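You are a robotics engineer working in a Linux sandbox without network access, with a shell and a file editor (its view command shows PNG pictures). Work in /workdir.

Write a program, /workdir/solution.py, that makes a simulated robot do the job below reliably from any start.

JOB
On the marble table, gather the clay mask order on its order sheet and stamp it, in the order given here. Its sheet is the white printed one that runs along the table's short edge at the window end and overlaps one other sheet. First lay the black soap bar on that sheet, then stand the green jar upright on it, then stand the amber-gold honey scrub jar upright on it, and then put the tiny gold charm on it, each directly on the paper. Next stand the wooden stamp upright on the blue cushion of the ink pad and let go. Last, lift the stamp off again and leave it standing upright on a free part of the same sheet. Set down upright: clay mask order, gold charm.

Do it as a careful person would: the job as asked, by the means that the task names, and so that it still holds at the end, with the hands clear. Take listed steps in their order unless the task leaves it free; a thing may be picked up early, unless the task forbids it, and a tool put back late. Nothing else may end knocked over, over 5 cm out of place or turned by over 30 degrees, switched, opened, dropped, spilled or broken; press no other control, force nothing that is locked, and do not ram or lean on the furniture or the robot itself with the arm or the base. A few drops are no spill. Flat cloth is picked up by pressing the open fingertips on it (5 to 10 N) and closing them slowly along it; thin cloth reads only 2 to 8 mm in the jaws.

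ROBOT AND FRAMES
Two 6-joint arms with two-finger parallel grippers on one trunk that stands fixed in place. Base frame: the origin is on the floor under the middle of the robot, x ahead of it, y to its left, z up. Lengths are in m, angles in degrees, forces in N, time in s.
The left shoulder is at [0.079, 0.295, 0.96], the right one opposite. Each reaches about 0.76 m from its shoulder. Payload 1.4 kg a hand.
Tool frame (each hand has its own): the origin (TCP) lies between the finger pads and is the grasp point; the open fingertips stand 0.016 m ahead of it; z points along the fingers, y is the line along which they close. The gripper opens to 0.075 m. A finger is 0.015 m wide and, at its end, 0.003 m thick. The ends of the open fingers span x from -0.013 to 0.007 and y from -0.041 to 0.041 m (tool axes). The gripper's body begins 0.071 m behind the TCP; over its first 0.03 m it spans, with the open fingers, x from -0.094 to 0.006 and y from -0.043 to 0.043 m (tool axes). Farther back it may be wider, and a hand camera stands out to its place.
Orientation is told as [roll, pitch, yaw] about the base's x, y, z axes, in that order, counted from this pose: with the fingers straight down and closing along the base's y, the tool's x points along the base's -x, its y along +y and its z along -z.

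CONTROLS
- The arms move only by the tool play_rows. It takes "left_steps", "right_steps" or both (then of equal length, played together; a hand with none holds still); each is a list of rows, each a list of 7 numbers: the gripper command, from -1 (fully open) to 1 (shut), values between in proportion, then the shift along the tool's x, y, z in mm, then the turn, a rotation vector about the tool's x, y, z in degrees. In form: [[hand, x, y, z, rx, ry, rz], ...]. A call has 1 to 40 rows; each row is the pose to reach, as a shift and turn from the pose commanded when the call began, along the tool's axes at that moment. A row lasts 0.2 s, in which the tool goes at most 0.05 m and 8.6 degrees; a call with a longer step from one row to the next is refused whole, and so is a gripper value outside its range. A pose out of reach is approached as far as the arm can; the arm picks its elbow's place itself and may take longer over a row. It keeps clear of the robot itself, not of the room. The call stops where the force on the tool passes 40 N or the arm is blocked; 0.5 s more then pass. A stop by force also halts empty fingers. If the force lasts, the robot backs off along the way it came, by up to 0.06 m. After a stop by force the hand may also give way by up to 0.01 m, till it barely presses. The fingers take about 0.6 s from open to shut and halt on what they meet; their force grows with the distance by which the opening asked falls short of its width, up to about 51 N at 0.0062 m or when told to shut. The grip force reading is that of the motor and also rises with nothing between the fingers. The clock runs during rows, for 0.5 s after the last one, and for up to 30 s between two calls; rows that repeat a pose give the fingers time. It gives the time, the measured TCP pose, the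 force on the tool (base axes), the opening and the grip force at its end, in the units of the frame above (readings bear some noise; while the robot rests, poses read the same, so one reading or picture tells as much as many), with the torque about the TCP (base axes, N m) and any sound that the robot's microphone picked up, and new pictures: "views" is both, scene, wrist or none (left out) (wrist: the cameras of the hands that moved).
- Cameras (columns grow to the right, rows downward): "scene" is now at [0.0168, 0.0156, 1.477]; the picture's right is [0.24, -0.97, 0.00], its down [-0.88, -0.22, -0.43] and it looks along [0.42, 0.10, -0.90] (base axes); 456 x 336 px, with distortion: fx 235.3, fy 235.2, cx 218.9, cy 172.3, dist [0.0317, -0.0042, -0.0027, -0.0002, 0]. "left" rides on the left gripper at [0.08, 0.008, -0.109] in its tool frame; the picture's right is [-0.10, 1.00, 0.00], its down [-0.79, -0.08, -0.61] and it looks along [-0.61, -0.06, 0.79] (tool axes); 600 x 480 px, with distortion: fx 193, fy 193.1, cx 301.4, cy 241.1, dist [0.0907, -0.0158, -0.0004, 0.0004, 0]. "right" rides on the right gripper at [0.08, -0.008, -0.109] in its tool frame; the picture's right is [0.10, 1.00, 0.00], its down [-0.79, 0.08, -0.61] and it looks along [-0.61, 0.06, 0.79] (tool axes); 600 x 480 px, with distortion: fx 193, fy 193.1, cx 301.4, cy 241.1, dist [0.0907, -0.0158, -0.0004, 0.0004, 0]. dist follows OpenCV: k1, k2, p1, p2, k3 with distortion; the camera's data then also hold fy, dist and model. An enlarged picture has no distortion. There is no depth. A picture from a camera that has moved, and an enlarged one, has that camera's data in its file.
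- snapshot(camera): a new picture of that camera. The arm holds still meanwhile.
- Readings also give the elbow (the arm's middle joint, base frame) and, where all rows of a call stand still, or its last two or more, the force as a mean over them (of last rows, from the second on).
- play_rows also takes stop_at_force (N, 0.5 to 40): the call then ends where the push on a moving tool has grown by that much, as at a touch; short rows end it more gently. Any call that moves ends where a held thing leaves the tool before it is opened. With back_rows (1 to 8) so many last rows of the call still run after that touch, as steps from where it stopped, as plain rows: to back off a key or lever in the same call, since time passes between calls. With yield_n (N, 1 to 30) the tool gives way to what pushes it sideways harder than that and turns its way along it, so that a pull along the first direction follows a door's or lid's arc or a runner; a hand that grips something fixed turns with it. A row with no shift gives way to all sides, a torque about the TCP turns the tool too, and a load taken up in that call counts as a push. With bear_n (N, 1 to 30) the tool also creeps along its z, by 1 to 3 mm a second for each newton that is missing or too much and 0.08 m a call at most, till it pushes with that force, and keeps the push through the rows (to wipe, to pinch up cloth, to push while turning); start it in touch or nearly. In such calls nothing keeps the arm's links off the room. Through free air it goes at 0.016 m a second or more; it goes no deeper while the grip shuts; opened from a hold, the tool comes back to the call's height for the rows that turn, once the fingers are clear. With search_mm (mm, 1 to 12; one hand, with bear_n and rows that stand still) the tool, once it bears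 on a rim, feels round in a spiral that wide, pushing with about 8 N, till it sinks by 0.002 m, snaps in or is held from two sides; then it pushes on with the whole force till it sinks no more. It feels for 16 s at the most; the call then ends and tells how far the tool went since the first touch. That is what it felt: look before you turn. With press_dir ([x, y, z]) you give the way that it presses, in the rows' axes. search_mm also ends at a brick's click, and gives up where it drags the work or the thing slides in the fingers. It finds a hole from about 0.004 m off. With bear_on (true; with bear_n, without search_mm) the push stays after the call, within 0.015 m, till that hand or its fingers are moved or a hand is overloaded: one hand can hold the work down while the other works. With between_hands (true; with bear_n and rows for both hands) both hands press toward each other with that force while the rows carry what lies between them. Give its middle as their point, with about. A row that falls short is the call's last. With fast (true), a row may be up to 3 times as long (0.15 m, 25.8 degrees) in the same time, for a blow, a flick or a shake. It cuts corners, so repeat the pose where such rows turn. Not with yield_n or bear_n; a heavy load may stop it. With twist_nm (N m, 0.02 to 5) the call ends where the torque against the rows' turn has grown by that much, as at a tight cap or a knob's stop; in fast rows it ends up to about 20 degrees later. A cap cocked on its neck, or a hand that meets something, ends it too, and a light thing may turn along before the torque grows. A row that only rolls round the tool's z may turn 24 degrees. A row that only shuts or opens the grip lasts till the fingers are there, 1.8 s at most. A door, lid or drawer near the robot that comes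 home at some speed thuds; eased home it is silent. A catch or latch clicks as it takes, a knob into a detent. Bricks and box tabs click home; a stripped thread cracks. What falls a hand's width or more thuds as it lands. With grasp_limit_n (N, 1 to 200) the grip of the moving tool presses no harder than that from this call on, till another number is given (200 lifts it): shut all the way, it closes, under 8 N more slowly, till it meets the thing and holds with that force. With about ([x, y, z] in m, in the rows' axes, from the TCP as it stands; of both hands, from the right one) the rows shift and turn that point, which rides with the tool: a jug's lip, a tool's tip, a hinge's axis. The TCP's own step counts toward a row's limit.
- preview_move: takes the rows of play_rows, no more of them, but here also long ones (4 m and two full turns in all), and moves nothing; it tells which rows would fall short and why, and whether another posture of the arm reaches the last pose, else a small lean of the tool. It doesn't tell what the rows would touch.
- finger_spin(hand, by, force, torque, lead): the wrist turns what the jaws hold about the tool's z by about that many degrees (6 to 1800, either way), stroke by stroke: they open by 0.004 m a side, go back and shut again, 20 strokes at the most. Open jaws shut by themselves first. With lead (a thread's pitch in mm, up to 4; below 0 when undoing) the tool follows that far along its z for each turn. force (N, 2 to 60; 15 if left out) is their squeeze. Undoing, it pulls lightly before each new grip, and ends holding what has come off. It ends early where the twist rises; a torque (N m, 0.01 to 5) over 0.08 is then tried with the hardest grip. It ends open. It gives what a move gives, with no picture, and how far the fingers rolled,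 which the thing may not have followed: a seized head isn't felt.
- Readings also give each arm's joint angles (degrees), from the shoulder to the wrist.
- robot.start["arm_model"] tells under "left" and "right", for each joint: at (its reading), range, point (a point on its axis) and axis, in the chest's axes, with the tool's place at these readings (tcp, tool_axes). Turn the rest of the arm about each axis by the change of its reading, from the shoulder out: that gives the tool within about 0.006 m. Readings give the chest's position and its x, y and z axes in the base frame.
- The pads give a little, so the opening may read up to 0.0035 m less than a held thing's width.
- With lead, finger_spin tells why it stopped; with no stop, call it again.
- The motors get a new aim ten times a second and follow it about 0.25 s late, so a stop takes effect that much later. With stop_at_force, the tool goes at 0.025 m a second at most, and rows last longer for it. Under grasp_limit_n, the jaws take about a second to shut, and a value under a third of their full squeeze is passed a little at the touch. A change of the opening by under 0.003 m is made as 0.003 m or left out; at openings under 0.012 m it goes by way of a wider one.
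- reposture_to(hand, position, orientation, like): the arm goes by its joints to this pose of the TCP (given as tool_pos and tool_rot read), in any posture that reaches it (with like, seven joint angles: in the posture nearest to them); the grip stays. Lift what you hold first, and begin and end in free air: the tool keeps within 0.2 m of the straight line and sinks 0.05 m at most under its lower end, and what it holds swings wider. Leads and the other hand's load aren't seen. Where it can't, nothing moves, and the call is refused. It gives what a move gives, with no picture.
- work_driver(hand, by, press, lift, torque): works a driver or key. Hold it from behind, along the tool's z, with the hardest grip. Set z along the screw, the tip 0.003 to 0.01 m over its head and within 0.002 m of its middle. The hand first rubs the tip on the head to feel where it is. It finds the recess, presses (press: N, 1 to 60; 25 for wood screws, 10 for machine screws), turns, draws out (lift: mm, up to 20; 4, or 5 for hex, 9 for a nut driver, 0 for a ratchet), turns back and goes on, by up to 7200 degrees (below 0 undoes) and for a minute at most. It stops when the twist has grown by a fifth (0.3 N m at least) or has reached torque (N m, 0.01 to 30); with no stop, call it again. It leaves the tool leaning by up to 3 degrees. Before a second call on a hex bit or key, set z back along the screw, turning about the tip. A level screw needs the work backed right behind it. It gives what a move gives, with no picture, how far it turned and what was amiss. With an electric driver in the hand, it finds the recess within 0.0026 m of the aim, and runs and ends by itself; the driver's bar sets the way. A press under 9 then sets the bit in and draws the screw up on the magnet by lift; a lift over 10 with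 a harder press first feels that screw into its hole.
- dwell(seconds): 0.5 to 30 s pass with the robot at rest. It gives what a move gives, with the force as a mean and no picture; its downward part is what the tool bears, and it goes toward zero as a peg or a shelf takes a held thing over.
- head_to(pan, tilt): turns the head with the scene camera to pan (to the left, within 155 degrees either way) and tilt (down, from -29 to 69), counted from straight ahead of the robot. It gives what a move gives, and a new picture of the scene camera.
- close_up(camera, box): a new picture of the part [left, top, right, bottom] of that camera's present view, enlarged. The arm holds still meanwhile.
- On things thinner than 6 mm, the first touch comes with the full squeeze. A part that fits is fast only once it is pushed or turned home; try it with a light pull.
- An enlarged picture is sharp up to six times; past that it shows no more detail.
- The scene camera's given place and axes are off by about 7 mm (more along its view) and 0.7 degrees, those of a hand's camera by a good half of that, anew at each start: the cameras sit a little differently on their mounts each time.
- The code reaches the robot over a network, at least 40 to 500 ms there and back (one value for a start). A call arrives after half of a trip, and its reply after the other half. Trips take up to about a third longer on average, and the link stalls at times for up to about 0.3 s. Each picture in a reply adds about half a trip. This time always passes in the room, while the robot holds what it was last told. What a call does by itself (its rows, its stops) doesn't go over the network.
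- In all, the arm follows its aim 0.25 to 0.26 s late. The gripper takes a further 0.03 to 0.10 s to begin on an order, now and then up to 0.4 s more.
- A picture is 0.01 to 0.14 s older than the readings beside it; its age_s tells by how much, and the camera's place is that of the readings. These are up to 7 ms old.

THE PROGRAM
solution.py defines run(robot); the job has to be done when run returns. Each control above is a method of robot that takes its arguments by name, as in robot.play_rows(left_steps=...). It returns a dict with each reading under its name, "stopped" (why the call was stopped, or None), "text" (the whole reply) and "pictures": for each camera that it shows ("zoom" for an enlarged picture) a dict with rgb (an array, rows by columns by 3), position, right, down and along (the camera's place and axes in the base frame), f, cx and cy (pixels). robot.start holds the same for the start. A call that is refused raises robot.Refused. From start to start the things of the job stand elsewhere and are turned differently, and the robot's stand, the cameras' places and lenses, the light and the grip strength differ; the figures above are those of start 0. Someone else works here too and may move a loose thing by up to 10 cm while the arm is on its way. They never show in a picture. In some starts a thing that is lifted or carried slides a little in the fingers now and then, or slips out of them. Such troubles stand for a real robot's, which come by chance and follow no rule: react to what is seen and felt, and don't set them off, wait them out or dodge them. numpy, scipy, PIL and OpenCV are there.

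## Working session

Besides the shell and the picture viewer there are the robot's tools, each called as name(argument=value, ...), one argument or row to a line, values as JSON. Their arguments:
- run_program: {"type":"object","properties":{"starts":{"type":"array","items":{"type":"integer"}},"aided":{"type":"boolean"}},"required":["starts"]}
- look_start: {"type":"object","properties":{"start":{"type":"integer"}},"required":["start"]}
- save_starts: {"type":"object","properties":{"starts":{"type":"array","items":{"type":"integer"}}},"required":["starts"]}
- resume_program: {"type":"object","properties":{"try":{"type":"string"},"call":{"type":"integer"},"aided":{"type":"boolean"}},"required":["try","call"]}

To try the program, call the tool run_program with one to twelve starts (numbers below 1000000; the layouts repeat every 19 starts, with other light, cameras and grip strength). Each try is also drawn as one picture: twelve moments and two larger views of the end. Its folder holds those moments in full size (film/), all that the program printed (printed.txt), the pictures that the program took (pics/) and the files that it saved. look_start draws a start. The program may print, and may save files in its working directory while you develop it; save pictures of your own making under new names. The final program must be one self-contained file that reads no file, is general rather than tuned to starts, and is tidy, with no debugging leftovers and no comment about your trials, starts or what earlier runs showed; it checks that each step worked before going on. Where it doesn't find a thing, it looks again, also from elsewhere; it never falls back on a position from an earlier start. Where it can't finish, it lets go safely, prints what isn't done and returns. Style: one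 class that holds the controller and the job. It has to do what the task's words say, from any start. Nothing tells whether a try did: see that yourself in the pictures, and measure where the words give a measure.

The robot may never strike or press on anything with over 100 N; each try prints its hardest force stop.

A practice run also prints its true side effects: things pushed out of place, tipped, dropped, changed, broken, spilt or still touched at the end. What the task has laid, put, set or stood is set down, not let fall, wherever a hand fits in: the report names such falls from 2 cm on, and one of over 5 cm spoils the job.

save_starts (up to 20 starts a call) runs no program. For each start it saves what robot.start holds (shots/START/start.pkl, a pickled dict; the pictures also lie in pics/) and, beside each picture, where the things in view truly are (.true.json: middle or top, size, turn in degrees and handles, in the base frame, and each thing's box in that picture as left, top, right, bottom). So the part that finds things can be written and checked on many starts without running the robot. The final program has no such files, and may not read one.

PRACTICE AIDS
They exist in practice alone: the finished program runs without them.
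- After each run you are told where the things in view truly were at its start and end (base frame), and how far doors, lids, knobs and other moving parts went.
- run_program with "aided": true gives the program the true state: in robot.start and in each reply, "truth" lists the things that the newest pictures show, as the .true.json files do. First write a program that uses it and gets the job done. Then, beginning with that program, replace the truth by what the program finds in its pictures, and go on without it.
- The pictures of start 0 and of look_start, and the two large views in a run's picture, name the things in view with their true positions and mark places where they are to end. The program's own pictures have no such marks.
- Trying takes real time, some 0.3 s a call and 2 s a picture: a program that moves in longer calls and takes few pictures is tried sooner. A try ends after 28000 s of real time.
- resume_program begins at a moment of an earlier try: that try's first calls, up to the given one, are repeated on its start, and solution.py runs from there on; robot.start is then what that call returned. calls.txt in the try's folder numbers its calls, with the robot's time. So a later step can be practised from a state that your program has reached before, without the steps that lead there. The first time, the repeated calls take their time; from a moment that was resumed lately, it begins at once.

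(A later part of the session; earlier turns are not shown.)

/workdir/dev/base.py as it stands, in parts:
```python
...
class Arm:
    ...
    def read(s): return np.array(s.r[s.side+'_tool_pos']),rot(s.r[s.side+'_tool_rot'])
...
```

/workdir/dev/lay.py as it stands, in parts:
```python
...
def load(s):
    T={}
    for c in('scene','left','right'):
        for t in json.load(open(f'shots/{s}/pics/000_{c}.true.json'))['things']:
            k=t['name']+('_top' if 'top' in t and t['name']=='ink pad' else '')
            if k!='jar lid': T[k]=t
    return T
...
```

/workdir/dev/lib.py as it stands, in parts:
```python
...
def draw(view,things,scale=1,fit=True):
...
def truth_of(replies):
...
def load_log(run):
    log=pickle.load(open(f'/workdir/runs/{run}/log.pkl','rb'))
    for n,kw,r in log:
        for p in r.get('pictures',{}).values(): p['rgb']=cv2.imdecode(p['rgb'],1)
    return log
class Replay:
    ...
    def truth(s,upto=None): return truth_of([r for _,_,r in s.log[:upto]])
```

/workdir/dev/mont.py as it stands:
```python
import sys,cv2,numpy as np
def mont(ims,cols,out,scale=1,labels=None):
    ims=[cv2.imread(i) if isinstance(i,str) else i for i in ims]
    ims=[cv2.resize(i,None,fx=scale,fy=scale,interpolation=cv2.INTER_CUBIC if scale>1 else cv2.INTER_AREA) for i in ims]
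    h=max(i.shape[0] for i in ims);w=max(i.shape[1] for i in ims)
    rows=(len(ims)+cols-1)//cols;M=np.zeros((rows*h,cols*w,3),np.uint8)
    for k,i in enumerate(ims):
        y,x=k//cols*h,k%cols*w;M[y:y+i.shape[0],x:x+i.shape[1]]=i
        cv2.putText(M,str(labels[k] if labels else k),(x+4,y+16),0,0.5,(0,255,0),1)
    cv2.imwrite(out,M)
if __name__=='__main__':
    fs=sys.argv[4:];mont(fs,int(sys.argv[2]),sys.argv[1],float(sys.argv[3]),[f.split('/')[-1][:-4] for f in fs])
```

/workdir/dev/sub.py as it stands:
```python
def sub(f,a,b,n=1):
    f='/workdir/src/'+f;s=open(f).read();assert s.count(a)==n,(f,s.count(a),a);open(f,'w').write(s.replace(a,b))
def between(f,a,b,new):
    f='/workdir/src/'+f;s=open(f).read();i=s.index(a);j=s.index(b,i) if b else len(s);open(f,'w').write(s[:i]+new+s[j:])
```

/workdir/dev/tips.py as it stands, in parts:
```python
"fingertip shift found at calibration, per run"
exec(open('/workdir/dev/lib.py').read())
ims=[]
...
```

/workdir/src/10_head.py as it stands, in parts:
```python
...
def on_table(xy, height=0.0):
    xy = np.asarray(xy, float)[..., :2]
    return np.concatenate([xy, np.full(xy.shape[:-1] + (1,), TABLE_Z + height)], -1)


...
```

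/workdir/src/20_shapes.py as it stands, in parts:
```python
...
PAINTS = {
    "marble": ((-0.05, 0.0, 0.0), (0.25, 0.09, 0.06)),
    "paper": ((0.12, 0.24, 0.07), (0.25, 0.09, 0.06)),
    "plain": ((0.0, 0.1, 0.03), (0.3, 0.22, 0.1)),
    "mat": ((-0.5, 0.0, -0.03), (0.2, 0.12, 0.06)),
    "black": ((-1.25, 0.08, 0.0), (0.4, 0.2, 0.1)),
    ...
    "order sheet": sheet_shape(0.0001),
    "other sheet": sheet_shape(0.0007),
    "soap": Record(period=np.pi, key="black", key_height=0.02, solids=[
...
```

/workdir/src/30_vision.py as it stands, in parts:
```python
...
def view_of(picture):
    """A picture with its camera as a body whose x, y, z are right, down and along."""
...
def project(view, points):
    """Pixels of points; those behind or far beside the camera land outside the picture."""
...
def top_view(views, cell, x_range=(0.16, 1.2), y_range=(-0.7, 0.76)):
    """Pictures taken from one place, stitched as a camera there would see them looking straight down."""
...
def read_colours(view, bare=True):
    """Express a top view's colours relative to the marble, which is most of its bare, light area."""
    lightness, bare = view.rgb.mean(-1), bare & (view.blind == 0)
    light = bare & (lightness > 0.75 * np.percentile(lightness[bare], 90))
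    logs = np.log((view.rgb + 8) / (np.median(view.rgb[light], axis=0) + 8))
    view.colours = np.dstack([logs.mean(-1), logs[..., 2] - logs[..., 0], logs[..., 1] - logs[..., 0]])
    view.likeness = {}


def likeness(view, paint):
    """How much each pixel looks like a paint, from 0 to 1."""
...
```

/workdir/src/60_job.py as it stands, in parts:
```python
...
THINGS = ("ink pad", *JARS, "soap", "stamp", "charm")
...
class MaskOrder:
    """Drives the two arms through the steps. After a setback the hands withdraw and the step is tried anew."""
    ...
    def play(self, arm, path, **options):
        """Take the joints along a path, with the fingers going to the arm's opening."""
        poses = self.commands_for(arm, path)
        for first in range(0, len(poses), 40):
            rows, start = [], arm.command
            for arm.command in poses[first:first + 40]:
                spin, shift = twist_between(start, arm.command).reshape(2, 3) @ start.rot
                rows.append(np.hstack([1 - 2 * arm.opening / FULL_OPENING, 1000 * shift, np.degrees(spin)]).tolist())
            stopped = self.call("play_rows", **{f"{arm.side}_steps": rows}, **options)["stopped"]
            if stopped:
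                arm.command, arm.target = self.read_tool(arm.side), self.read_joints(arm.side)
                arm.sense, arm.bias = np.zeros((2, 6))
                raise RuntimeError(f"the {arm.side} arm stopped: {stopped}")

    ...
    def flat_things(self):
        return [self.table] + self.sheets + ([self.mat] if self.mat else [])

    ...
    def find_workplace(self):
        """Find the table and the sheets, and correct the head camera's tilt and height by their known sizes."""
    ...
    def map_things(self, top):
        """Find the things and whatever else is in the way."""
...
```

View /tmp/a.png

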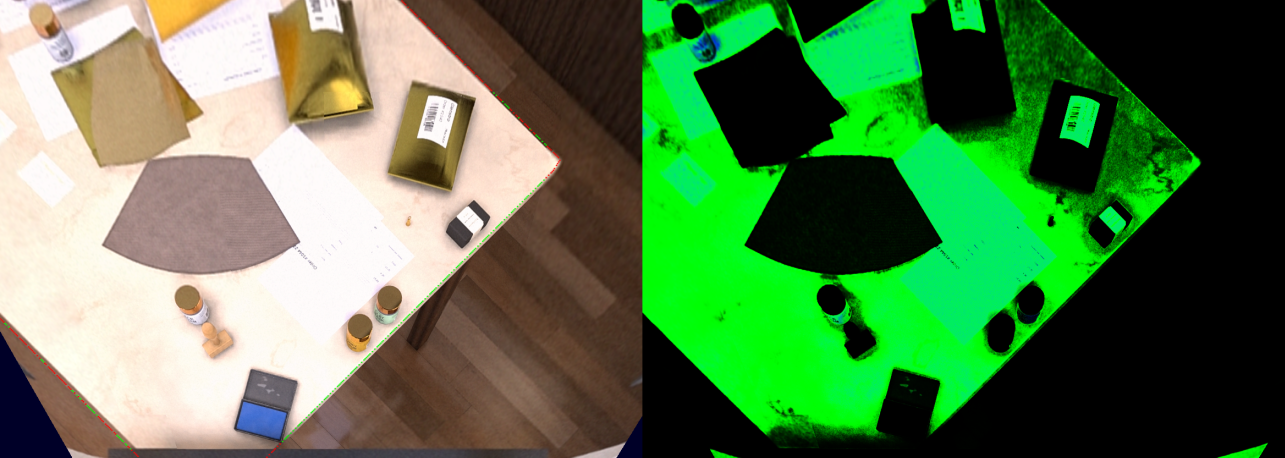

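```bash
cd /workdir; cat > /tmp/a.py <<'EOF'
exec(open('/workdir/dev/lib.py').read())
log=load_log('040_start52');ims=[]
for i,(n,kw,r) in enumerate(log[:14]):
    for k,p in r.get('pictures',{}).items():
        print(i,n,kw if n!='play_rows' else '',k,p['rgb'].shape,np.percentile(p['rgb'].reshape(-1,3),[50,90],axis=0).tolist(),(p['rgb']>=250).mean((0,1)).round(2))
        if i<8: ims.append(cv2.resize(p['rgb'][...,::-1],(320,236)))
cv2.imwrite('/tmp/a.png',np.vstack([np.hstack(ims[:4]),np.hstack(ims[4:8])]))
log=load_log('040_start56')
for i in range(106,114): print(i,log[i][0],log[i][2]['text'][:420].replace('\n',' '))
EOF
python3 /tmp/a.py; python3 - <<'EOF'
import pickle
log=pickle.load(open('/workdir/runs/040_start54/log.pkl','rb'))
for i in range(169,184):
    n,kw,r=log[i]
    print(i,n,r.get('left_opening'),r.get('right_opening'),[(t['centre'],t['yaw'],t['tilt']) for t in r.get('truth',[]) if t['name']=='rubber stamp'],[t['centre'] for t in r.get('truth',[]) if t['name']=='clay mask order sheet'])
EOF
tail -8 runs/040_start54/notes.txt | cut -c1-200
```

```text
0 start {} scene (336, 456, 3) [[96.0, 81.0, 80.0], [255.0, 254.0, 254.0]] [0.25 0.16 0.14]
0 start {} right (480, 600, 3) [[102.0, 81.0, 67.0], [210.0, 195.0, 178.0]] [0. 0. 0.]
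0 start {} left (480, 600, 3) [[68.0, 62.0, 65.0], [200.0, 189.0, 182.0]] [0. 0. 0.]
3 head_to {'pan': 0, 'tilt': 52} scene (336, 456, 3) [[118.0, 95.0, 76.0], [255.0, 250.0, 237.0]] [0.25 0.1  0.07]
4 close_up {'camera': 'scene', 'box': [60, 67, 326, 263]} zoom (334, 456, 3) [[242.0, 212.0, 198.0], [255.0, 255.0, 253.0]] [0.46 0.27 0.14]
5 close_up {'camera': 'scene', 'box': [214, 111, 323, 191]} zoom (334, 456, 3) [[251.0, 226.0, 209.0], [255.0, 255.0, 255.0]] [0.53 0.23 0.23]
6 close_up {'camera': 'scene', 'box': [159, 143, 286, 236]} zoom (334, 456, 3) [[253.0, 250.0, 238.0], [255.0, 255.0, 255.0]] [0.64 0.5  0.33]
7 close_up {'camera': 'scene', 'box': [93, 189, 231, 290]} zoom (334, 456, 3) [[252.0, 242.0, 229.0], [255.0, 255.0, 250.0]] [0.57 0.41 0.11]
8 head_to {'pan': 20, 'tilt': 48} scene (336, 456, 3) [[155.0, 133.0, 127.0], [255.0, 252.0, 244.0]] [0.28 0.13 0.07]
9 close_up {'camera': 'scene', 'box': [119, 86, 385, 282]} zoom (334, 456, 3) [[247.0, 219.0, 206.0], [255.0, 255.0, 253.0]] [0.49 0.27 0.14]
10 close_up {'camera': 'scene', 'box': [281, 151, 389, 231]} zoom (334, 456, 3) [[252.0, 230.0, 213.0], [255.0, 255.0, 255.0]] [0.58 0.24 0.23]
11 close_up {'camera': 'scene', 'box': [213, 171, 339, 263]} zoom (334, 456, 3) [[254.0, 251.0, 241.0], [255.0, 255.0, 255.0]] [0.69 0.53 0.36]
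12 close_up {'camera': 'scene', 'box': [136, 197, 273, 299]} zoom (334, 456, 3) [[253.0, 244.0, 230.0], [255.0, 255.0, 252.0]] [0.6  0.42 0.15]
13 head_to {'pan': -20, 'tilt': 48} scene (336, 456, 3) [[102.0, 83.0, 72.0], [255.0, 247.0, 237.0]] [0.19 0.09 0.07]
106 play_rows clock: 213.7 left_tool_pos: [0.5455, -0.1002, 0.8724] left_tool_rot: [-4.2, -43.3, 4.1] left_force: [-1.5, 3.1, 0.8] left_wrist_torque: [-0.11, 0.04, -0.06] left_opening: 0.0315 left_grip_force: 0.0 left_joint angles: [44.3, 74.7, 0.0, 16.7, 53.6, 117.6, 37.9] left_elbow: [0.256, 0.1081, 1.0301] right_tool_pos: [0.2222, -0.5053, 1.0031] right_tool_rot: [-0.5, -2.2, -45.9] right_force: [0.0, -1.2, 0.7] right_wrist_tor
107 snapshot taken
108 play_rows clock: 214.8 left_tool_pos: [0.5456, -0.1005, 0.8727] left_tool_rot: [-4.3, -43.3, 4.2] left_force: [0.1, 0.4, 0.4] left_wrist_torque: [0.02, 0.04, -0.06] left_opening: 0.0315 left_grip_force: 0.2 left_joint angles: [44.3, 75.0, 0.0, 16.0, 53.9, 117.5, 37.9] left_elbow: [0.257, 0.1081, 1.028] left hand out of reach, approached as far as the arm can: row 1 (row 1: the arm is stretched; short by 0.007 m and 0.0 degrees
109 snapshot taken
110 play_rows clock: 215.8 left_tool_pos: [0.5445, -0.0994, 0.8788] left_tool_rot: [-4.4, -43.3, 4.2] left_force: [0.1, 0.9, 1.4] left_wrist_torque: [-0.03, -0.09, 0.02] left_opening: 0.0315 left_grip_force: 0.1 left_joint angles: [44.3, 74.5, 0.0, 15.6, 54.8, 117.5, 37.9] left_elbow: [0.2559, 0.108, 1.0309] left hand out of reach, approached as far as the arm can: row 1 (row 1: the arm is stretched; short by 0.031 m and 1.0 degre
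111 play_rows clock: 216.6 left_tool_pos: [0.543, -0.0965, 0.878] left_tool_rot: [-3.6, -42.8, 3.8] left_force: [0.1, -0.4, -2.0] left_wrist_torque: [-0.04, -0.02, 0.01] left_opening: 0.0315 left_grip_force: 0.0 left_joint angles: [44.2, 74.4, 0.0, 15.6, 55.6, 117.5, 37.9] left_elbow: [0.257, 0.109, 1.031] left hand out of reach, approached as far as the arm can: row 1 (row 1: the arm is stretched; short by 0.024 m and 1.0 degrees
112 play_rows clock: 218.2 left_tool_pos: [0.5431, -0.0975, 0.8746] left_tool_rot: [-4.0, -43.1, 4.0] left_force: [4.6, -3.4, 0.2] left_wrist_torque: [0.02, 0.04, -0.04] left_opening: 0.0315 left_grip_force: 0.0 left_joint angles: [44.3, 71.0, 0.0, 23.5, 50.8, 117.5, 38.0] left_elbow: [0.253, 0.1118, 1.0461] right_tool_pos: [0.2222, -0.5053, 1.0031] right_tool_rot: [-0.5, -2.2, -45.9] right_force: [0.8, -2.3, 0.5] right_wrist_torq
113 play_rows clock: 219.8 left_tool_pos: [0.5429, -0.1002, 0.8835] left_tool_rot: [-6.1, -43.9, 6.0] left_force: [5.4, -4.0, 0.4] left_wrist_torque: [0.02, 0.06, -0.03] left_opening: 0.0315 left_grip_force: 0.1 left_joint angles: [44.5, 68.4, 0.0, 27.2, 48.4, 117.7, 38.8] left_elbow: [0.2489, 0.114, 1.0571] right_tool_pos: [0.2221, -0.5053, 1.0031] right_tool_rot: [-0.5, -2.2, -45.9] right_force: [1.9, -1.9, 1.4] right_wrist_torq
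169 play_rows 0.0273 0.0324 [([0.503, 0.1, 0.814], 177.0, 0)] [[0.598, 0.056, 0.76]]
170 play_rows 0.0273 0.0324 [([0.505, 0.099, 0.807], 176.0, 0)] [[0.598, 0.056, 0.76]]
171 play_rows 0.0273 0.0324 [([0.506, 0.098, 0.799], 176.0, 1)] [[0.598, 0.056, 0.76]]
172 play_rows 0.0273 0.0324 [([0.511, 0.096, 0.799], 176.0, 1)] [[0.598, 0.056, 0.76]]
173 play_rows 0.0273 0.0324 [([0.516, 0.094, 0.799], 176.0, 2)] [[0.598, 0.056, 0.76]]
174 play_rows 0.0303 0.0324 [([0.522, 0.098, 0.8], 176.0, 11)] [[0.598, 0.056, 0.76]]
175 play_rows 0.0354 0.0324 [([0.522, 0.099, 0.8], 176.0, 10)] [[0.598, 0.056, 0.76]]
176 play_rows 0.0555 0.0324 [([0.522, 0.099, 0.8], 176.0, 10)] [[0.598, 0.056, 0.76]]
177 play_rows 0.0555 0.0324 [([0.522, 0.099, 0.8], 176.0, 10)] [[0.598, 0.056, 0.76]]
178 play_rows 0.0555 0.0324 [([0.522, 0.099, 0.8], 176.0, 10)] [[0.598, 0.056, 0.76]]
179 snapshot None None [([0.522, 0.099, 0.8], 176.0, 10)] [[0.598, 0.056, 0.76]]
180 close_up None None [([0.522, 0.099, 0.8], 176.0, 10)] [[0.598, 0.056, 0.76]]
181 close_up None None [([0.522, 0.099, 0.8], 176.0, 10)] [[0.598, 0.056, 0.76]]
182 close_up None None [([0.522, 0.099, 0.8], 176.0, 10)] [[0.598, 0.056, 0.76]]
183 close_up None None [([0.522, 0.099, 0.8], 176.0, 10)] [[0.598, 0.056, 0.76]]
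[164]  look 0.82 [-0.1  0.1 -0.3] [-0.9 -1.   0.2] table 0.8/146 order 0.9/60 place 0.9/31 ink p 0.8/269 green 0.8/55 soap 1.0/16 stamp 0.8/95 charm 1.0/7 [-0.   0.7]
[164]   at stamp [ 0.7 -1.6  0.1] F [-2.0, 0.1, 1.3] w 0.0552 0.1
[165]   grip stamp [ 0.4  0.6 -0.1] F [-0.6, -0.2, 1.2] w 0.0273 24.5
[168]  look 0.85 [0.3 0.5 0.1] [ 1.3  2.1 -3.9] table 0.9/129 order 1.0/144 other 0.3/9 place 0.9/113 green 0.6/65 amber 0.6/77 soap 0.9/26 charm 1.0/8 
[172]   touch 0.007 [ 6.2 -3.3 -1. ] F [5.4, -1.6, 3.6] w 0.0273 24.1
[172]   down stamp [ 6.2 -3.3 -1. ] F [5.4, -1.6, 3.6] w 0.0273 24.1
[176]   open  [0. 0. 0.] F [0.5, -0.1, 0.6] w 0.0555 0.0
[183] MAP ink p(347,275 1.18 0.8) green(566,16 1.19 0.9) amber(567,155 1.12 0.8) cream(495,366 1.18 0.9) soap(620,-40 1.10 1.0) stamp(523,97 1.04 0.3) charm(497,56 1.04 1.0) sheet 1.0
```

View /tmp/a.png

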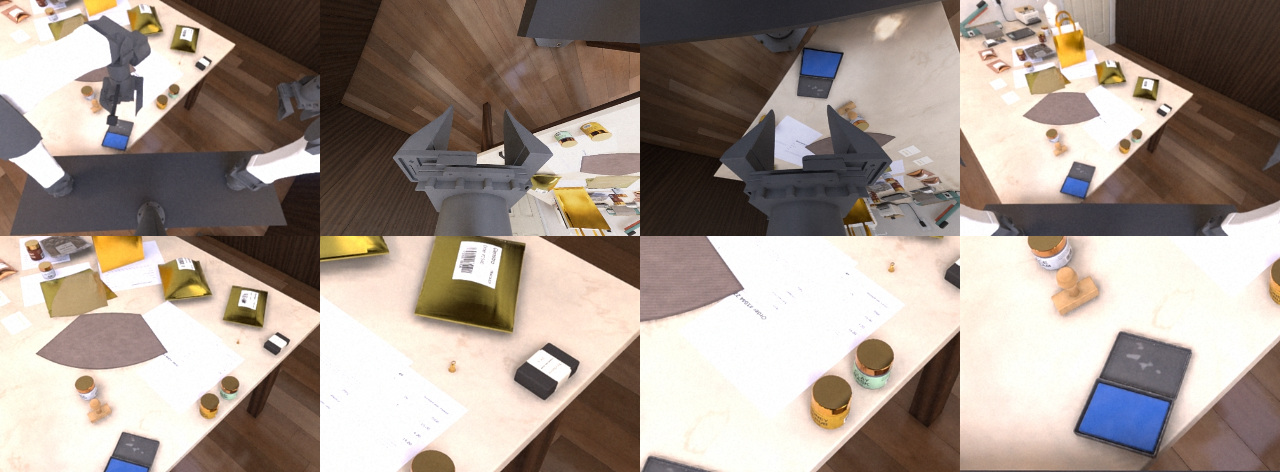

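```bash
cd /workdir; ls shots | tr '\n' ' '; cat > /tmp/a.py <<'EOF'
exec(open('/workdir/dev/lib.py').read())
log=load_log('040_start52')
for i,(n,kw,r) in enumerate(log):
    if n in('head_to','close_up'):
        v=view_of(list(r['pictures'].values())[0]);o=[]
        for xy in ((0.7,0.3),(0.6,0.3),(0.7,-0.25)):
            p=project(v,on_table(xy)).astype(int)
            if 3<p[0]<452 and 3<p[1]<330: o.append(v.rgb[p[1]-2:p[1]+3,p[0]-2:p[0]+3].mean((0,1)).round().tolist())
            else: o.append(None)
        if n=='head_to' or i<8: print(i,n,kw.get('pan'),kw.get('tilt'),o)
log=load_log('040_start54');ims=[]
for i in (168,179,181,182,183):
    for p in log[i][2].get('pictures',{}).values():
        v=view_of(p);q=project(v,on_table((0.52,0.098),0.02)).astype(int);h=int(0.07*v.focal[0]/np.linalg.norm(v.pos-on_table((0.52,0.098))))
        if h<q[0]<v.rgb.shape[1]-h and h<q[1]<v.rgb.shape[0]-h: ims.append(cv2.resize(v.rgb[q[1]-h:q[1]+h,q[0]-h:q[0]+h,::-1],(400,400),interpolation=cv2.INTER_CUBIC))
cv2.imwrite('/tmp/a.png',np.hstack(ims))
EOF
python3 /tmp/a.py
```

```text
0 1 10 11 12 13 14 15 16 17 18 19 2 3 4 5 6 7 8 9 3 head_to 0 52 [[159.0, 135.0, 132.0], [160.0, 137.0, 134.0], [238.0, 211.0, 196.0]]
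4 close_up None None [[161.0, 136.0, 133.0], [167.0, 142.0, 139.0], [227.0, 201.0, 187.0]]
5 close_up None None [None, None, [229.0, 203.0, 187.0]]
6 close_up None None [None, None, [227.0, 201.0, 186.0]]
7 close_up None None [None, None, None]
8 head_to 20 48 [[159.0, 135.0, 133.0], [164.0, 139.0, 136.0], [232.0, 206.0, 191.0]]
13 head_to -20 48 [[160.0, 136.0, 134.0], [160.0, 136.0, 133.0], [222.0, 198.0, 185.0]]
18 head_to 0 40 [[159.0, 135.0, 132.0], [164.0, 139.0, 136.0], [225.0, 201.0, 185.0]]
23 head_to 50 50 [[161.0, 137.0, 134.0], [164.0, 140.0, 137.0], None]
28 head_to -50 50 [None, None, [203.0, 180.0, 168.0]][ WARN:0@0.744] global loadsave.cpp:1063 imwrite_ Unsupported depth image for selected encoder is fallbacked to CV_8U.
```

View /tmp/a.png

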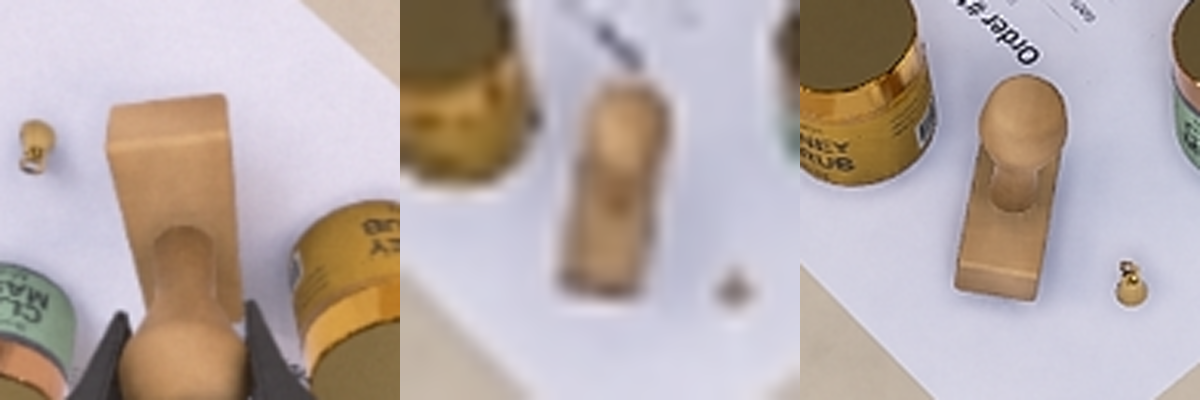

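save_starts(
  starts=[100,101,102,103,104,105,106,107,108,109,110,111,112,113,114,115,116,117,118,119],
)

```text
shots/100: start.pkl, pics/000_scene.true.json, pics/000_right.true.json, pics/000_left.true.json
shots/101: start.pkl, pics/000_scene.true.json, pics/000_right.true.json, pics/000_left.true.json
shots/102: start.pkl, pics/000_scene.true.json, pics/000_right.true.json, pics/000_left.true.json
shots/103: start.pkl, pics/000_scene.true.json, pics/000_right.true.json, pics/000_left.true.json
shots/104: start.pkl, pics/000_scene.true.json, pics/000_right.true.json, pics/000_left.true.json
shots/105: start.pkl, pics/000_scene.true.json, pics/000_right.true.json, pics/000_left.true.json
shots/106: start.pkl, pics/000_scene.true.json, pics/000_right.true.json, pics/000_left.true.json
shots/107: start.pkl, pics/000_scene.true.json, pics/000_right.true.json, pics/000_left.true.json
shots/108: start.pkl, pics/000_scene.true.json, pics/000_right.true.json, pics/000_left.true.json
shots/109: start.pkl, pics/000_scene.true.json, pics/000_right.true.json, pics/000_left.true.json
shots/110: start.pkl, pics/000_scene.true.json, pics/000_right.true.json, pics/000_left.true.json
shots/111: start.pkl, pics/000_scene.true.json, pics/000_right.true.json, pics/000_left.true.json
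shots/112: start.pkl, pics/000_scene.true.json, pics/000_right.true.json, pics/000_left.true.json
shots/113: start.pkl, pics/000_scene.true.json, pics/000_right.true.json, pics/000_left.true.json
shots/114: start.pkl, pics/000_scene.true.json, pics/000_right.true.json, pics/000_left.true.json
shots/115: start.pkl, pics/000_scene.true.json, pics/000_right.true.json, pics/000_left.true.json
shots/116: start.pkl, pics/000_scene.true.json, pics/000_right.true.json, pics/000_left.true.json
shots/117: start.pkl, pics/000_scene.true.json, pics/000_right.true.json, pics/000_left.true.json
shots/118: start.pkl, pics/000_scene.true.json, pics/000_right.true.json, pics/000_left.true.json
shots/119: start.pkl, pics/000_scene.true.json, pics/000_right.true.json, pics/000_left.true.json
```

save_starts(
  starts=[120,121,122,123,124,125,126,127,128,129,130,131,132,133,134,135,136,137,138,139],
)

```text
shots/120: start.pkl, pics/000_scene.true.json, pics/000_right.true.json, pics/000_left.true.json
shots/121: start.pkl, pics/000_scene.true.json, pics/000_right.true.json, pics/000_left.true.json
shots/122: start.pkl, pics/000_scene.true.json, pics/000_right.true.json, pics/000_left.true.json
shots/123: start.pkl, pics/000_scene.true.json, pics/000_right.true.json, pics/000_left.true.json
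shots/124: start.pkl, pics/000_scene.true.json, pics/000_right.true.json, pics/000_left.true.json
shots/125: start.pkl, pics/000_scene.true.json, pics/000_right.true.json, pics/000_left.true.json
shots/126: start.pkl, pics/000_scene.true.json, pics/000_right.true.json, pics/000_left.true.json
shots/127: start.pkl, pics/000_scene.true.json, pics/000_right.true.json, pics/000_left.true.json
shots/128: start.pkl, pics/000_scene.true.json, pics/000_right.true.json, pics/000_left.true.json
shots/129: start.pkl, pics/000_scene.true.json, pics/000_right.true.json, pics/000_left.true.json
shots/130: start.pkl, pics/000_scene.true.json, pics/000_right.true.json, pics/000_left.true.json
shots/131: start.pkl, pics/000_scene.true.json, pics/000_right.true.json, pics/000_left.true.json
shots/132: start.pkl, pics/000_scene.true.json, pics/000_right.true.json, pics/000_left.true.json
shots/133: start.pkl, pics/000_scene.true.json, pics/000_right.true.json, pics/000_left.true.json
shots/134: start.pkl, pics/000_scene.true.json, pics/000_right.true.json, pics/000_left.true.json
shots/135: start.pkl, pics/000_scene.true.json, pics/000_right.true.json, pics/000_left.true.json
shots/136: start.pkl, pics/000_scene.true.json, pics/000_right.true.json, pics/000_left.true.json
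shots/137: start.pkl, pics/000_scene.true.json, pics/000_right.true.json, pics/000_left.true.json
shots/138: start.pkl, pics/000_scene.true.json, pics/000_right.true.json, pics/000_left.true.json
shots/139: start.pkl, pics/000_scene.true.json, pics/000_right.true.json, pics/000_left.true.json
```

save_starts(
  starts=[140,141,142,143,144,145,146,147,148,149,150,151,152,153,154,155,156,157,158,159],
)

```text
shots/140: start.pkl, pics/000_scene.true.json, pics/000_right.true.json, pics/000_left.true.json
shots/141: start.pkl, pics/000_scene.true.json, pics/000_right.true.json, pics/000_left.true.json
shots/142: start.pkl, pics/000_scene.true.json, pics/000_right.true.json, pics/000_left.true.json
shots/143: start.pkl, pics/000_scene.true.json, pics/000_right.true.json, pics/000_left.true.json
shots/144: start.pkl, pics/000_scene.true.json, pics/000_right.true.json, pics/000_left.true.json
shots/145: start.pkl, pics/000_scene.true.json, pics/000_right.true.json, pics/000_left.true.json
shots/146: start.pkl, pics/000_scene.true.json, pics/000_right.true.json, pics/000_left.true.json
shots/147: start.pkl, pics/000_scene.true.json, pics/000_right.true.json, pics/000_left.true.json
shots/148: start.pkl, pics/000_scene.true.json, pics/000_right.true.json, pics/000_left.true.json
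shots/149: start.pkl, pics/000_scene.true.json, pics/000_right.true.json, pics/000_left.true.json
shots/150: start.pkl, pics/000_scene.true.json, pics/000_right.true.json, pics/000_left.true.json
shots/151: start.pkl, pics/000_scene.true.json, pics/000_right.true.json, pics/000_left.true.json
shots/152: start.pkl, pics/000_scene.true.json, pics/000_right.true.json, pics/000_left.true.json
shots/153: start.pkl, pics/000_scene.true.json, pics/000_right.true.json, pics/000_left.true.json
shots/154: start.pkl, pics/000_scene.true.json, pics/000_right.true.json, pics/000_left.true.json
shots/155: start.pkl, pics/000_scene.true.json, pics/000_right.true.json, pics/000_left.true.json
shots/156: start.pkl, pics/000_scene.true.json, pics/000_right.true.json, pics/000_left.true.json
shots/157: start.pkl, pics/000_scene.true.json, pics/000_right.true.json, pics/000_left.true.json
shots/158: start.pkl, pics/000_scene.true.json, pics/000_right.true.json, pics/000_left.true.json
shots/159: start.pkl, pics/000_scene.true.json, pics/000_right.true.json, pics/000_left.true.json
```

```bash
cd /workdir; cat > dev/expo.py <<'EOF'
exec(open('/workdir/dev/lib.py').read())
import os
rows=[]
S={int(s):pickle.load(open(f'/workdir/shots/{s}/start.pkl','rb')) for s in os.listdir('/workdir/shots')}
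for run in os.listdir('/workdir/runs'):
    if run[:3] in('014','018','039','040'):
        try: S[int(run.split('start')[1])]=load_log(run)[0][2]
        except Exception: pass
for s,r in S.items():
    o=[]
    for k in('scene','left','right'):
        a=np.asarray(r['pictures'][k]['rgb'],float).reshape(-1,3);l=a.mean(1)
        t=np.percentile(l,[85,95] if k=='scene' else [93,98]);o.append(np.median(a[(l>=t[0])&(l<=t[1])],0))
    rows.append((s,*o))
for j,k in enumerate(('scene','left','right')):
    R=sorted(rows,key=lambda r:-r[j+1].mean())
    print(k,len(R),'bright',[(r[0],r[j+1].astype(int).tolist()) for r in R[:9]],'\n   dark',[(r[0],r[j+1].astype(int).tolist()) for r in R[-4:]])
EOF
python3 dev/expo.py
```

```text
scene 114 bright [(109, [255, 255, 255]), (52, [255, 255, 255]), (133, [249, 249, 253]), (117, [243, 229, 227]), (145, [237, 228, 226]), (32, [223, 223, 244]), (122, [239, 220, 214]), (159, [228, 223, 220]), (152, [226, 222, 222])] 
   dark [(142, [190, 170, 155]), (23, [173, 159, 150]), (43, [147, 142, 138]), (130, [154, 142, 130])]
left 114 bright [(159, [255, 255, 255]), (125, [255, 255, 255]), (30, [255, 254, 254]), (138, [255, 255, 252]), (11, [246, 250, 254]), (8, [255, 250, 239]), (7, [240, 250, 252]), (49, [253, 244, 242]), (116, [255, 244, 230])] 
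   dark [(43, [181, 167, 156]), (4, [178, 168, 150]), (34, [172, 166, 157]), (38, [184, 164, 143])]
right 114 bright [(108, [255, 255, 255]), (106, [255, 255, 255]), (159, [255, 255, 255]), (8, [255, 255, 255]), (5, [255, 255, 255]), (150, [255, 255, 255]), (110, [255, 255, 255]), (25, [255, 255, 255]), (45, [255, 255, 255])] 
   dark [(147, [222, 208, 192]), (0, [204, 198, 192]), (42, [206, 199, 187]), (137, [203, 191, 183])]
```

```bash
cd /workdir; python3 - <<'EOF'
import cv2,numpy as np
L=[(109,'scene'),(133,'scene'),(109,'left'),(159,'left'),(125,'left'),(138,'left'),(108,'right'),(106,'right'),(159,'right')]
ims=[cv2.resize(cv2.imread(f'shots/{s}/pics/000_{k}.png'),(420,320),interpolation=cv2.INTER_AREA) for s,k in L]
cv2.imwrite('/tmp/a.png',np.vstack([np.hstack(ims[i:i+3]) for i in (0,3,6)]))
EOF
```

```text
(no output)
```

View /tmp/a.png

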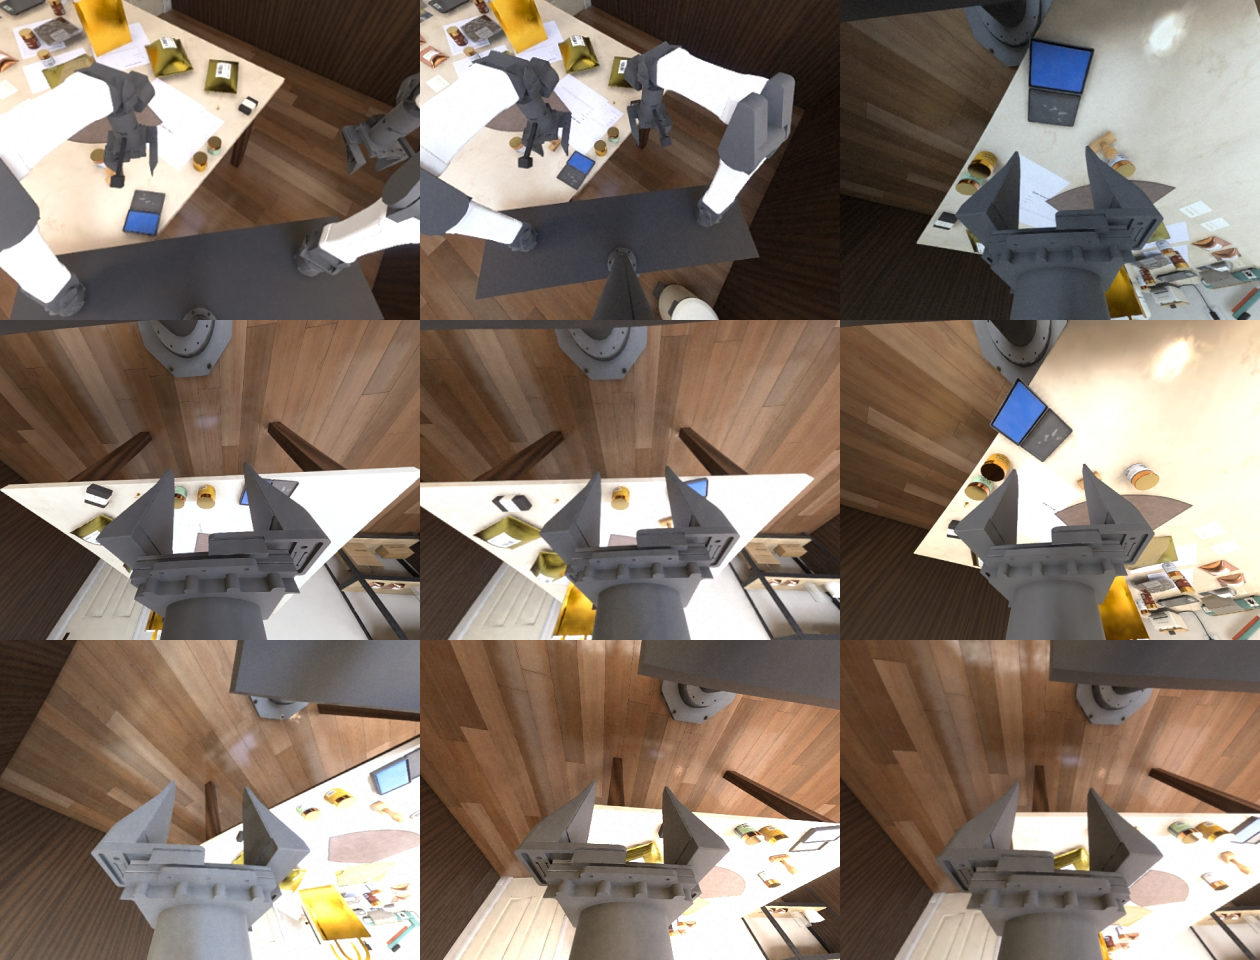

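```bash
cd /workdir; cat > /tmp/a.py <<'EOF'
exec(open('/workdir/dev/lib.py').read())
np.set_printoptions(precision=0)
for run in ('039_start45','014_start25','040_start49','040_start52','018_start32','039_start43'):
    log=load_log(run)
    for cam in('scene','left','right'):
        o=[]
        for i,(n,kw,r) in enumerate(log):
            p=r.get('pictures',{}).get(cam)
            if p is None: continue
            a=p['rgb'].astype(float);l=a.mean(-1)
            ref=a[400:470,280:330].mean() if cam!='scene' else 0
            o.append(f"{i}:{l.mean():.0f}/{np.percentile(l,92):.0f}/{ref:.0f}")
        print(run,cam,' '.join(o[:9]))
EOF
python3 /tmp/a.py
```

```text
039_start45 scene 0:87/185/0 3:85/184/0 49:84/181/0 76:84/181/0 103:84/182/0 131:84/182/0 157:84/183/0 183:84/183/0
039_start45 left 0:90/200/65 9:91/204/52 11:92/178/45 13:82/180/33 15:84/191/47 82:113/186/23 84:107/178/20 87:93/170/19 92:122/178/31
039_start45 right 0:112/252/105 18:120/247/88 20:114/224/67 22:103/218/41 25:143/254/56 27:135/235/50 30:116/216/45 34:155/249/46 55:127/248/27
014_start25 scene 0:96/219/0 3:98/206/0 39:98/205/0 62:98/205/0 84:98/204/0 107:98/204/0 129:98/204/0 151:98/204/0
014_start25 left 0:112/222/70 9:98/208/71 11:121/248/58 13:119/224/57 45:113/234/52 47:111/239/52 50:102/229/46 55:161/249/59 68:124/248/53
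014_start25 right 0:116/240/137 16:120/237/79 18:109/193/42 20:104/193/46 23:128/223/29 25:115/200/26 28:95/185/22 32:117/191/30 90:144/217/33
040_start49 scene 0:92/184/0 3:85/183/0 26:85/184/0 56:85/184/0 83:85/184/0 110:85/184/0 138:85/185/0 164:85/185/0 190:85/185/0
040_start49 left 0:105/231/76 9:112/234/58 11:117/218/57 13:103/214/36 89:121/205/19 91:124/207/19 94:99/186/16 99:140/211/37 116:130/197/20
040_start49 right 0:93/219/85 16:96/208/69 18:101/200/56 20:100/210/37 23:114/206/29 32:104/203/27 34:95/191/27 37:101/194/30 41:131/209/34
040_start52 scene 0:124/254/0 3:129/250/0 8:145/252/0 13:118/249/0 18:141/247/0 23:158/253/0 28:98/254/0
040_start52 left 0:93/193/64
040_start52 right 0:96/206/106
018_start32 scene 0:100/239/0 3:106/214/0 43:106/214/0 75:106/214/0 92:106/214/0 109:106/214/0 126:106/214/0 143:106/214/0 160:106/214/0
018_start32 left 0:118/223/74 9:108/224/75 11:113/237/51 13:107/203/54 49:126/252/56 51:115/246/53 54:96/236/49 56:114/245/52 59:104/248/54
018_start32 right 0:126/250/147 16:131/246/82 18:129/221/48 20:120/237/52 23:115/217/20 25:113/208/20 28:123/217/24 32:142/241/35
039_start43 scene 0:62/154/0 3:67/142/0 44:67/142/0 75:67/141/0 101:67/141/0 128:67/142/0 139:67/142/0 170:67/142/0 196:67/142/0
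039_start43 left 0:84/163/48 9:78/175/53 11:90/197/39 13:94/186/42 81:80/181/33 83:90/203/38 86:70/180/34 90:107/196/39 107:80/186/35
039_start43 right 0:93/207/105 16:121/222/75 18:119/200/45 20:103/198/41 23:91/173/38 25:96/172/39 28:101/174/41 30:114/203/48 33:106/184/43
```

```bash
cd /workdir; cat > /tmp/e4.py <<'EOF'
import sys; sys.path.insert(0,'/workdir/dev')
from sub import *
sub('30_vision.py','''    logs = np.log((view.rgb + 8) / (np.median(view.rgb[light], axis=0) + 8))
''','''    marble = np.median(view.rgb[light], axis=0)
    logs = np.log((view.rgb + 8) / (marble + 8))
    headroom = np.clip(np.log(260 / (marble[2] + 8)), 0.03, 0.24)  # a burnt-out picture flattens the paper's blue
    logs[..., 2] *= np.where(logs[..., 2] > 0, 0.24 / headroom, 1)
''')
EOF
python3 /tmp/e4.py; cat > /tmp/a.py <<'EOF'
exec(open('/workdir/dev/lib.py').read())
def test(run,gain,show=False):
    R=Replay(run);J=MaskOrder(R);T=R.truth()
    for n,kw,r in R.log:
        for p in r.get('pictures',{}).values(): p['rgb']=np.clip(p['rgb']*gain,0,255)
    R.i=[i for i,l in enumerate(R.log) if l[0]=='head_to'][0]-1
    T=truth_of([r for _,_,r in R.log[:10]])
    fits=[];J.note=lambda tag,a,x,n:fits.append(x)
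    try: top=J.find_workplace();J.map_things(top)
    except Exception as e: print(run,gain,'FAIL',repr(e));return
    print(run,gain,R.i,' '.join(f"{t.name[:5]} {1000*np.linalg.norm((t.pos-T[t.name][0])[:2]):.0f}/{fits[0].support[t.name]:.1f}" for t in J.sheets[:1]+list(J.things.values()) if t.name in T),'other',round(fits[0].support['other sheet'],1),'mat',J.mat is not None,'missing',set(THINGS)-set(J.things))
    if show:
        a=draw(top,J.flat_things()+list(J.things.values()));b=np.dstack([likeness(top,'paper'),likeness(top,'marble')>likeness(top,'paper'),0*top.blind])*255
        cv2.imwrite('/tmp/a.png',cv2.resize(np.hstack([a,b.astype(np.uint8)]),None,fx=0.55,fy=0.55,interpolation=cv2.INTER_AREA))
test('040_start52',1.0,True);test('040_start52',1.04);test('040_start52',1.08)
for g in (1.0,1.1,1.2,1.3): test('018_start32',g)
for g in (1.3,1.4,1.5): test('039_start45',g)
for g in (1.3,1.4,1.5): test('040_start46',g)
EOF
python3 /tmp/a.py
```

```text
040_start52 1.0 7 order 7/0.8 ink p 8/0.9 green 6/0.9 amber 511/0.4 cream 9/0.9 soap 8/1.0 stamp 9/0.9 charm 8/1.0 other 0.4 mat False missing set()
040_start52 1.04 7 order 6/0.6 ink p 8/0.9 amber 510/0.5 cream 356/0.3 soap 9/1.0 stamp 9/0.9 charm 8/1.0 other 0.4 mat False missing {'green jar'}
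040_start52 1.08 FAIL RuntimeError('the table with the order sheet is not to be seen')
018_start32 1.0 7 order 8/1.0 ink p 7/0.9 green 7/0.9 amber 7/0.8 cream 9/0.9 soap 8/1.0 stamp 8/0.9 charm 7/1.0 other 0.6 mat True missing set()
018_start32 1.1 7 order 8/1.0 ink p 7/0.9 green 7/0.9 amber 6/0.8 cream 8/0.9 soap 7/1.0 stamp 7/1.0 charm 7/1.0 other 0.6 mat True missing set()
018_start32 1.2 7 order 8/0.8 ink p 7/0.9 green 7/0.9 amber 6/0.8 cream 8/0.9 soap 7/1.0 stamp 7/1.0 charm 7/1.0 other 0.6 mat True missing set()
018_start32 1.3 FAIL AssertionError((8, 'play_rows', 'head_to'))
039_start45 1.3 FAIL AssertionError((8, 'play_rows', 'head_to'))
039_start45 1.4 FAIL AssertionError((8, 'play_rows', 'head_to'))
039_start45 1.5 FAIL AssertionError((8, 'play_rows', 'head_to'))
040_start46 1.3 7 order 5/1.0 ink p 4/0.8 green 4/0.9 amber 4/0.8 cream 6/0.9 soap 3/1.0 stamp 6/0.9 charm 3/1.0 other 0.6 mat True missing set()
040_start46 1.4 7 order 6/0.5 ink p 4/0.9 green 5/0.9 amber 4/0.8 cream 6/1.0 soap 5/1.0 stamp 5/0.9 charm 4/1.0 other 0.6 mat True missing set()
040_start46 1.5 FAIL AssertionError((8, 'play_rows', 'head_to'))
```

View /tmp/a.png

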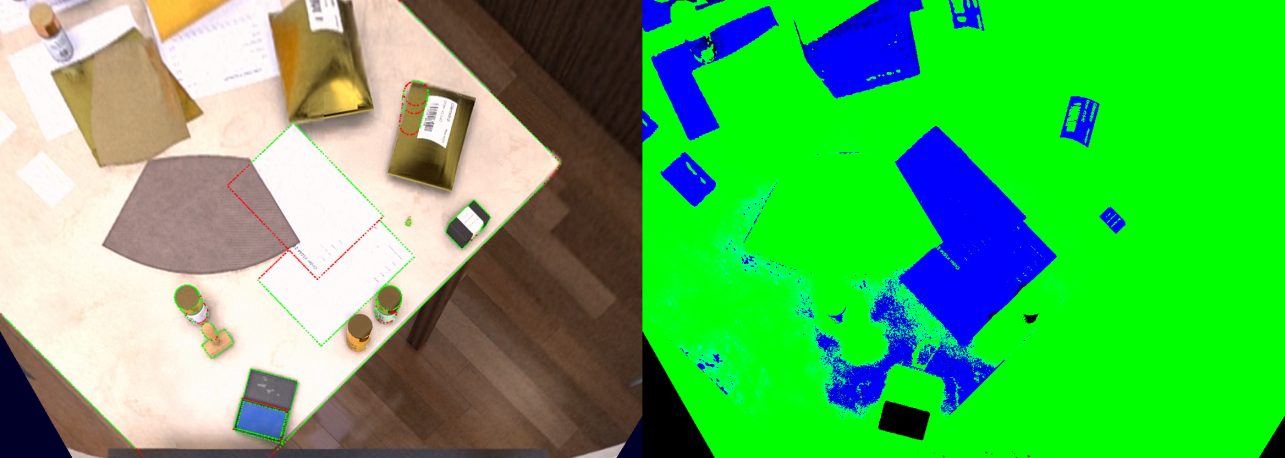

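```bash
cd /workdir; cat > /tmp/b.py <<'EOF'
exec(open('/workdir/dev/lib.py').read())
import os
o={}
for run in sorted(os.listdir('/workdir/runs')):
    if run[:3] not in('011','014','018','039','040') : continue
    try: log=load_log(run)
    except Exception: continue
    v=view_of([r for n,kw,r in log if n=='head_to'][0]['pictures']['scene']);t=top_view([v],0.003)
    l=t.rgb.mean(-1);b=t.blind==0;light=b&(l>0.75*np.percentile(l[b],90));o[run[4:]]=np.median(t.rgb[light],0).astype(int).tolist()
for k,v in sorted(o.items(),key=lambda kv:-sum(kv[1])): print(k[5:],v,end=' ')
EOF
python3 /tmp/b.py; cat > /tmp/e4.py <<'EOF'
import sys; sys.path.insert(0,'/workdir/dev')
from sub import *
between('30_vision.py','def read_colours','def likeness','''def read_colours(view, bare=True):
    """Express a top view's colours relative to the marble, which is most of its bare, light area.

    Where the picture is burnt out, the lost channels are put back: as paper if all are lost, else as marble.
    """
    lightness, bare, burnt = view.rgb.mean(-1), bare & (view.blind == 0), view.rgb > 246
    light = bare & (lightness > 0.75 * np.percentile(lightness[bare], 90))
    sound = light & ~burnt.any(-1)
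    hue = np.median(view.rgb[sound if sound.sum() > 0.03 * light.sum() else light], axis=0)
    marble = hue / hue[2] * np.median(view.rgb[light, 2])
    rgb = np.where(burnt, np.maximum(view.rgb, hue / hue[2] * view.rgb[..., 2:]), view.rgb)
    logs = np.log((rgb + 8) / (marble + 8))
    view.colours = np.dstack([logs.mean(-1), logs[..., 2] - logs[..., 0], logs[..., 1] - logs[..., 0]])
    view.colours[burnt.all(-1)] = PAINTS["paper"][0]
    view.likeness = {}


''')
EOF
python3 /tmp/e4.py; echo; python3 /tmp/a.py
```

```text
52 [254, 244, 228] 30 [216, 204, 193] 55 [233, 204, 176] 32 [210, 202, 192] 38 [207, 196, 179] 26 [206, 195, 180] 25 [201, 193, 183] 47 [209, 191, 177] 27 [207, 192, 176] 39 [206, 191, 173] 34 [202, 190, 177] 50 [200, 190, 179] 45 [205, 191, 172] 29 [206, 190, 171] 28 [201, 189, 174] 49 [200, 187, 177] 42 [205, 188, 167] 53 [198, 186, 174] 54 [198, 187, 172] 44 [200, 186, 169] 33 [205, 184, 163] 35 [197, 184, 170] 20 [197, 186, 167] 46 [191, 184, 172] 56 [195, 180, 167] 31 [196, 180, 164] 22 [188, 181, 169] 21 [189, 178, 168] 41 [192, 177, 164] 51 [190, 176, 162] 36 [180, 177, 168] 57 [193, 176, 156] 24 [185, 176, 163] 48 [186, 178, 160] 19 [187, 174, 159] 40 [186, 167, 144] 23 [168, 154, 140] 43 [142, 135, 124] 
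040_start52 1.0 7 order 7/0.8 ink p 8/0.9 green 6/0.9 amber 7/0.8 cream 9/0.9 soap 8/0.9 stamp 9/0.9 charm 8/1.0 other 0.6 mat True missing set()
040_start52 1.04 7 order 5/0.6 ink p 7/0.9 green 6/0.9 amber 7/0.8 cream 9/0.9 soap 8/1.0 stamp 9/0.9 charm 7/1.0 other 0.6 mat True missing set()
040_start52 1.08 FAIL RuntimeError('the table with the order sheet is not to be seen')
018_start32 1.0 7 order 8/1.0 ink p 7/0.9 green 7/0.9 amber 7/0.8 cream 9/0.9 soap 8/1.0 stamp 8/0.9 charm 7/1.0 other 0.6 mat True missing set()
018_start32 1.1 7 order 8/1.0 ink p 7/0.9 green 7/0.9 amber 6/0.8 cream 8/0.9 soap 7/1.0 stamp 7/1.0 charm 7/1.0 other 0.6 mat True missing set()
018_start32 1.2 7 order 8/0.8 ink p 7/0.9 green 7/0.9 amber 6/0.8 cream 8/1.0 soap 7/1.0 stamp 7/1.0 charm 7/1.0 other 0.6 mat True missing set()
018_start32 1.3 FAIL AssertionError((8, 'play_rows', 'head_to'))
039_start45 1.3 7 order 10/1.0 ink p 9/0.7 green 9/0.9 amber 9/0.9 cream 11/0.9 soap 11/0.9 stamp 11/1.0 charm 10/1.0 other 0.6 mat True missing set()
039_start45 1.4 7 order 10/1.0 ink p 9/0.7 green 9/0.9 amber 9/0.9 cream 12/0.9 soap 11/0.9 stamp 11/1.0 charm 10/1.0 other 0.6 mat True missing set()
039_start45 1.5 FAIL AssertionError((8, 'play_rows', 'head_to'))
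040_start46 1.3 7 order 5/1.0 ink p 4/0.8 green 4/0.9 amber 4/0.8 cream 6/0.9 soap 3/1.0 stamp 6/0.9 charm 3/1.0 other 0.6 mat True missing set()
040_start46 1.4 7 order 6/0.5 ink p 4/0.9 green 4/0.9 amber 4/0.8 cream 5/1.0 soap 5/1.0 stamp 5/0.9 charm 3/1.0 other 0.6 mat True missing set()
040_start46 1.5 FAIL AssertionError((8, 'play_rows', 'head_to'))
```

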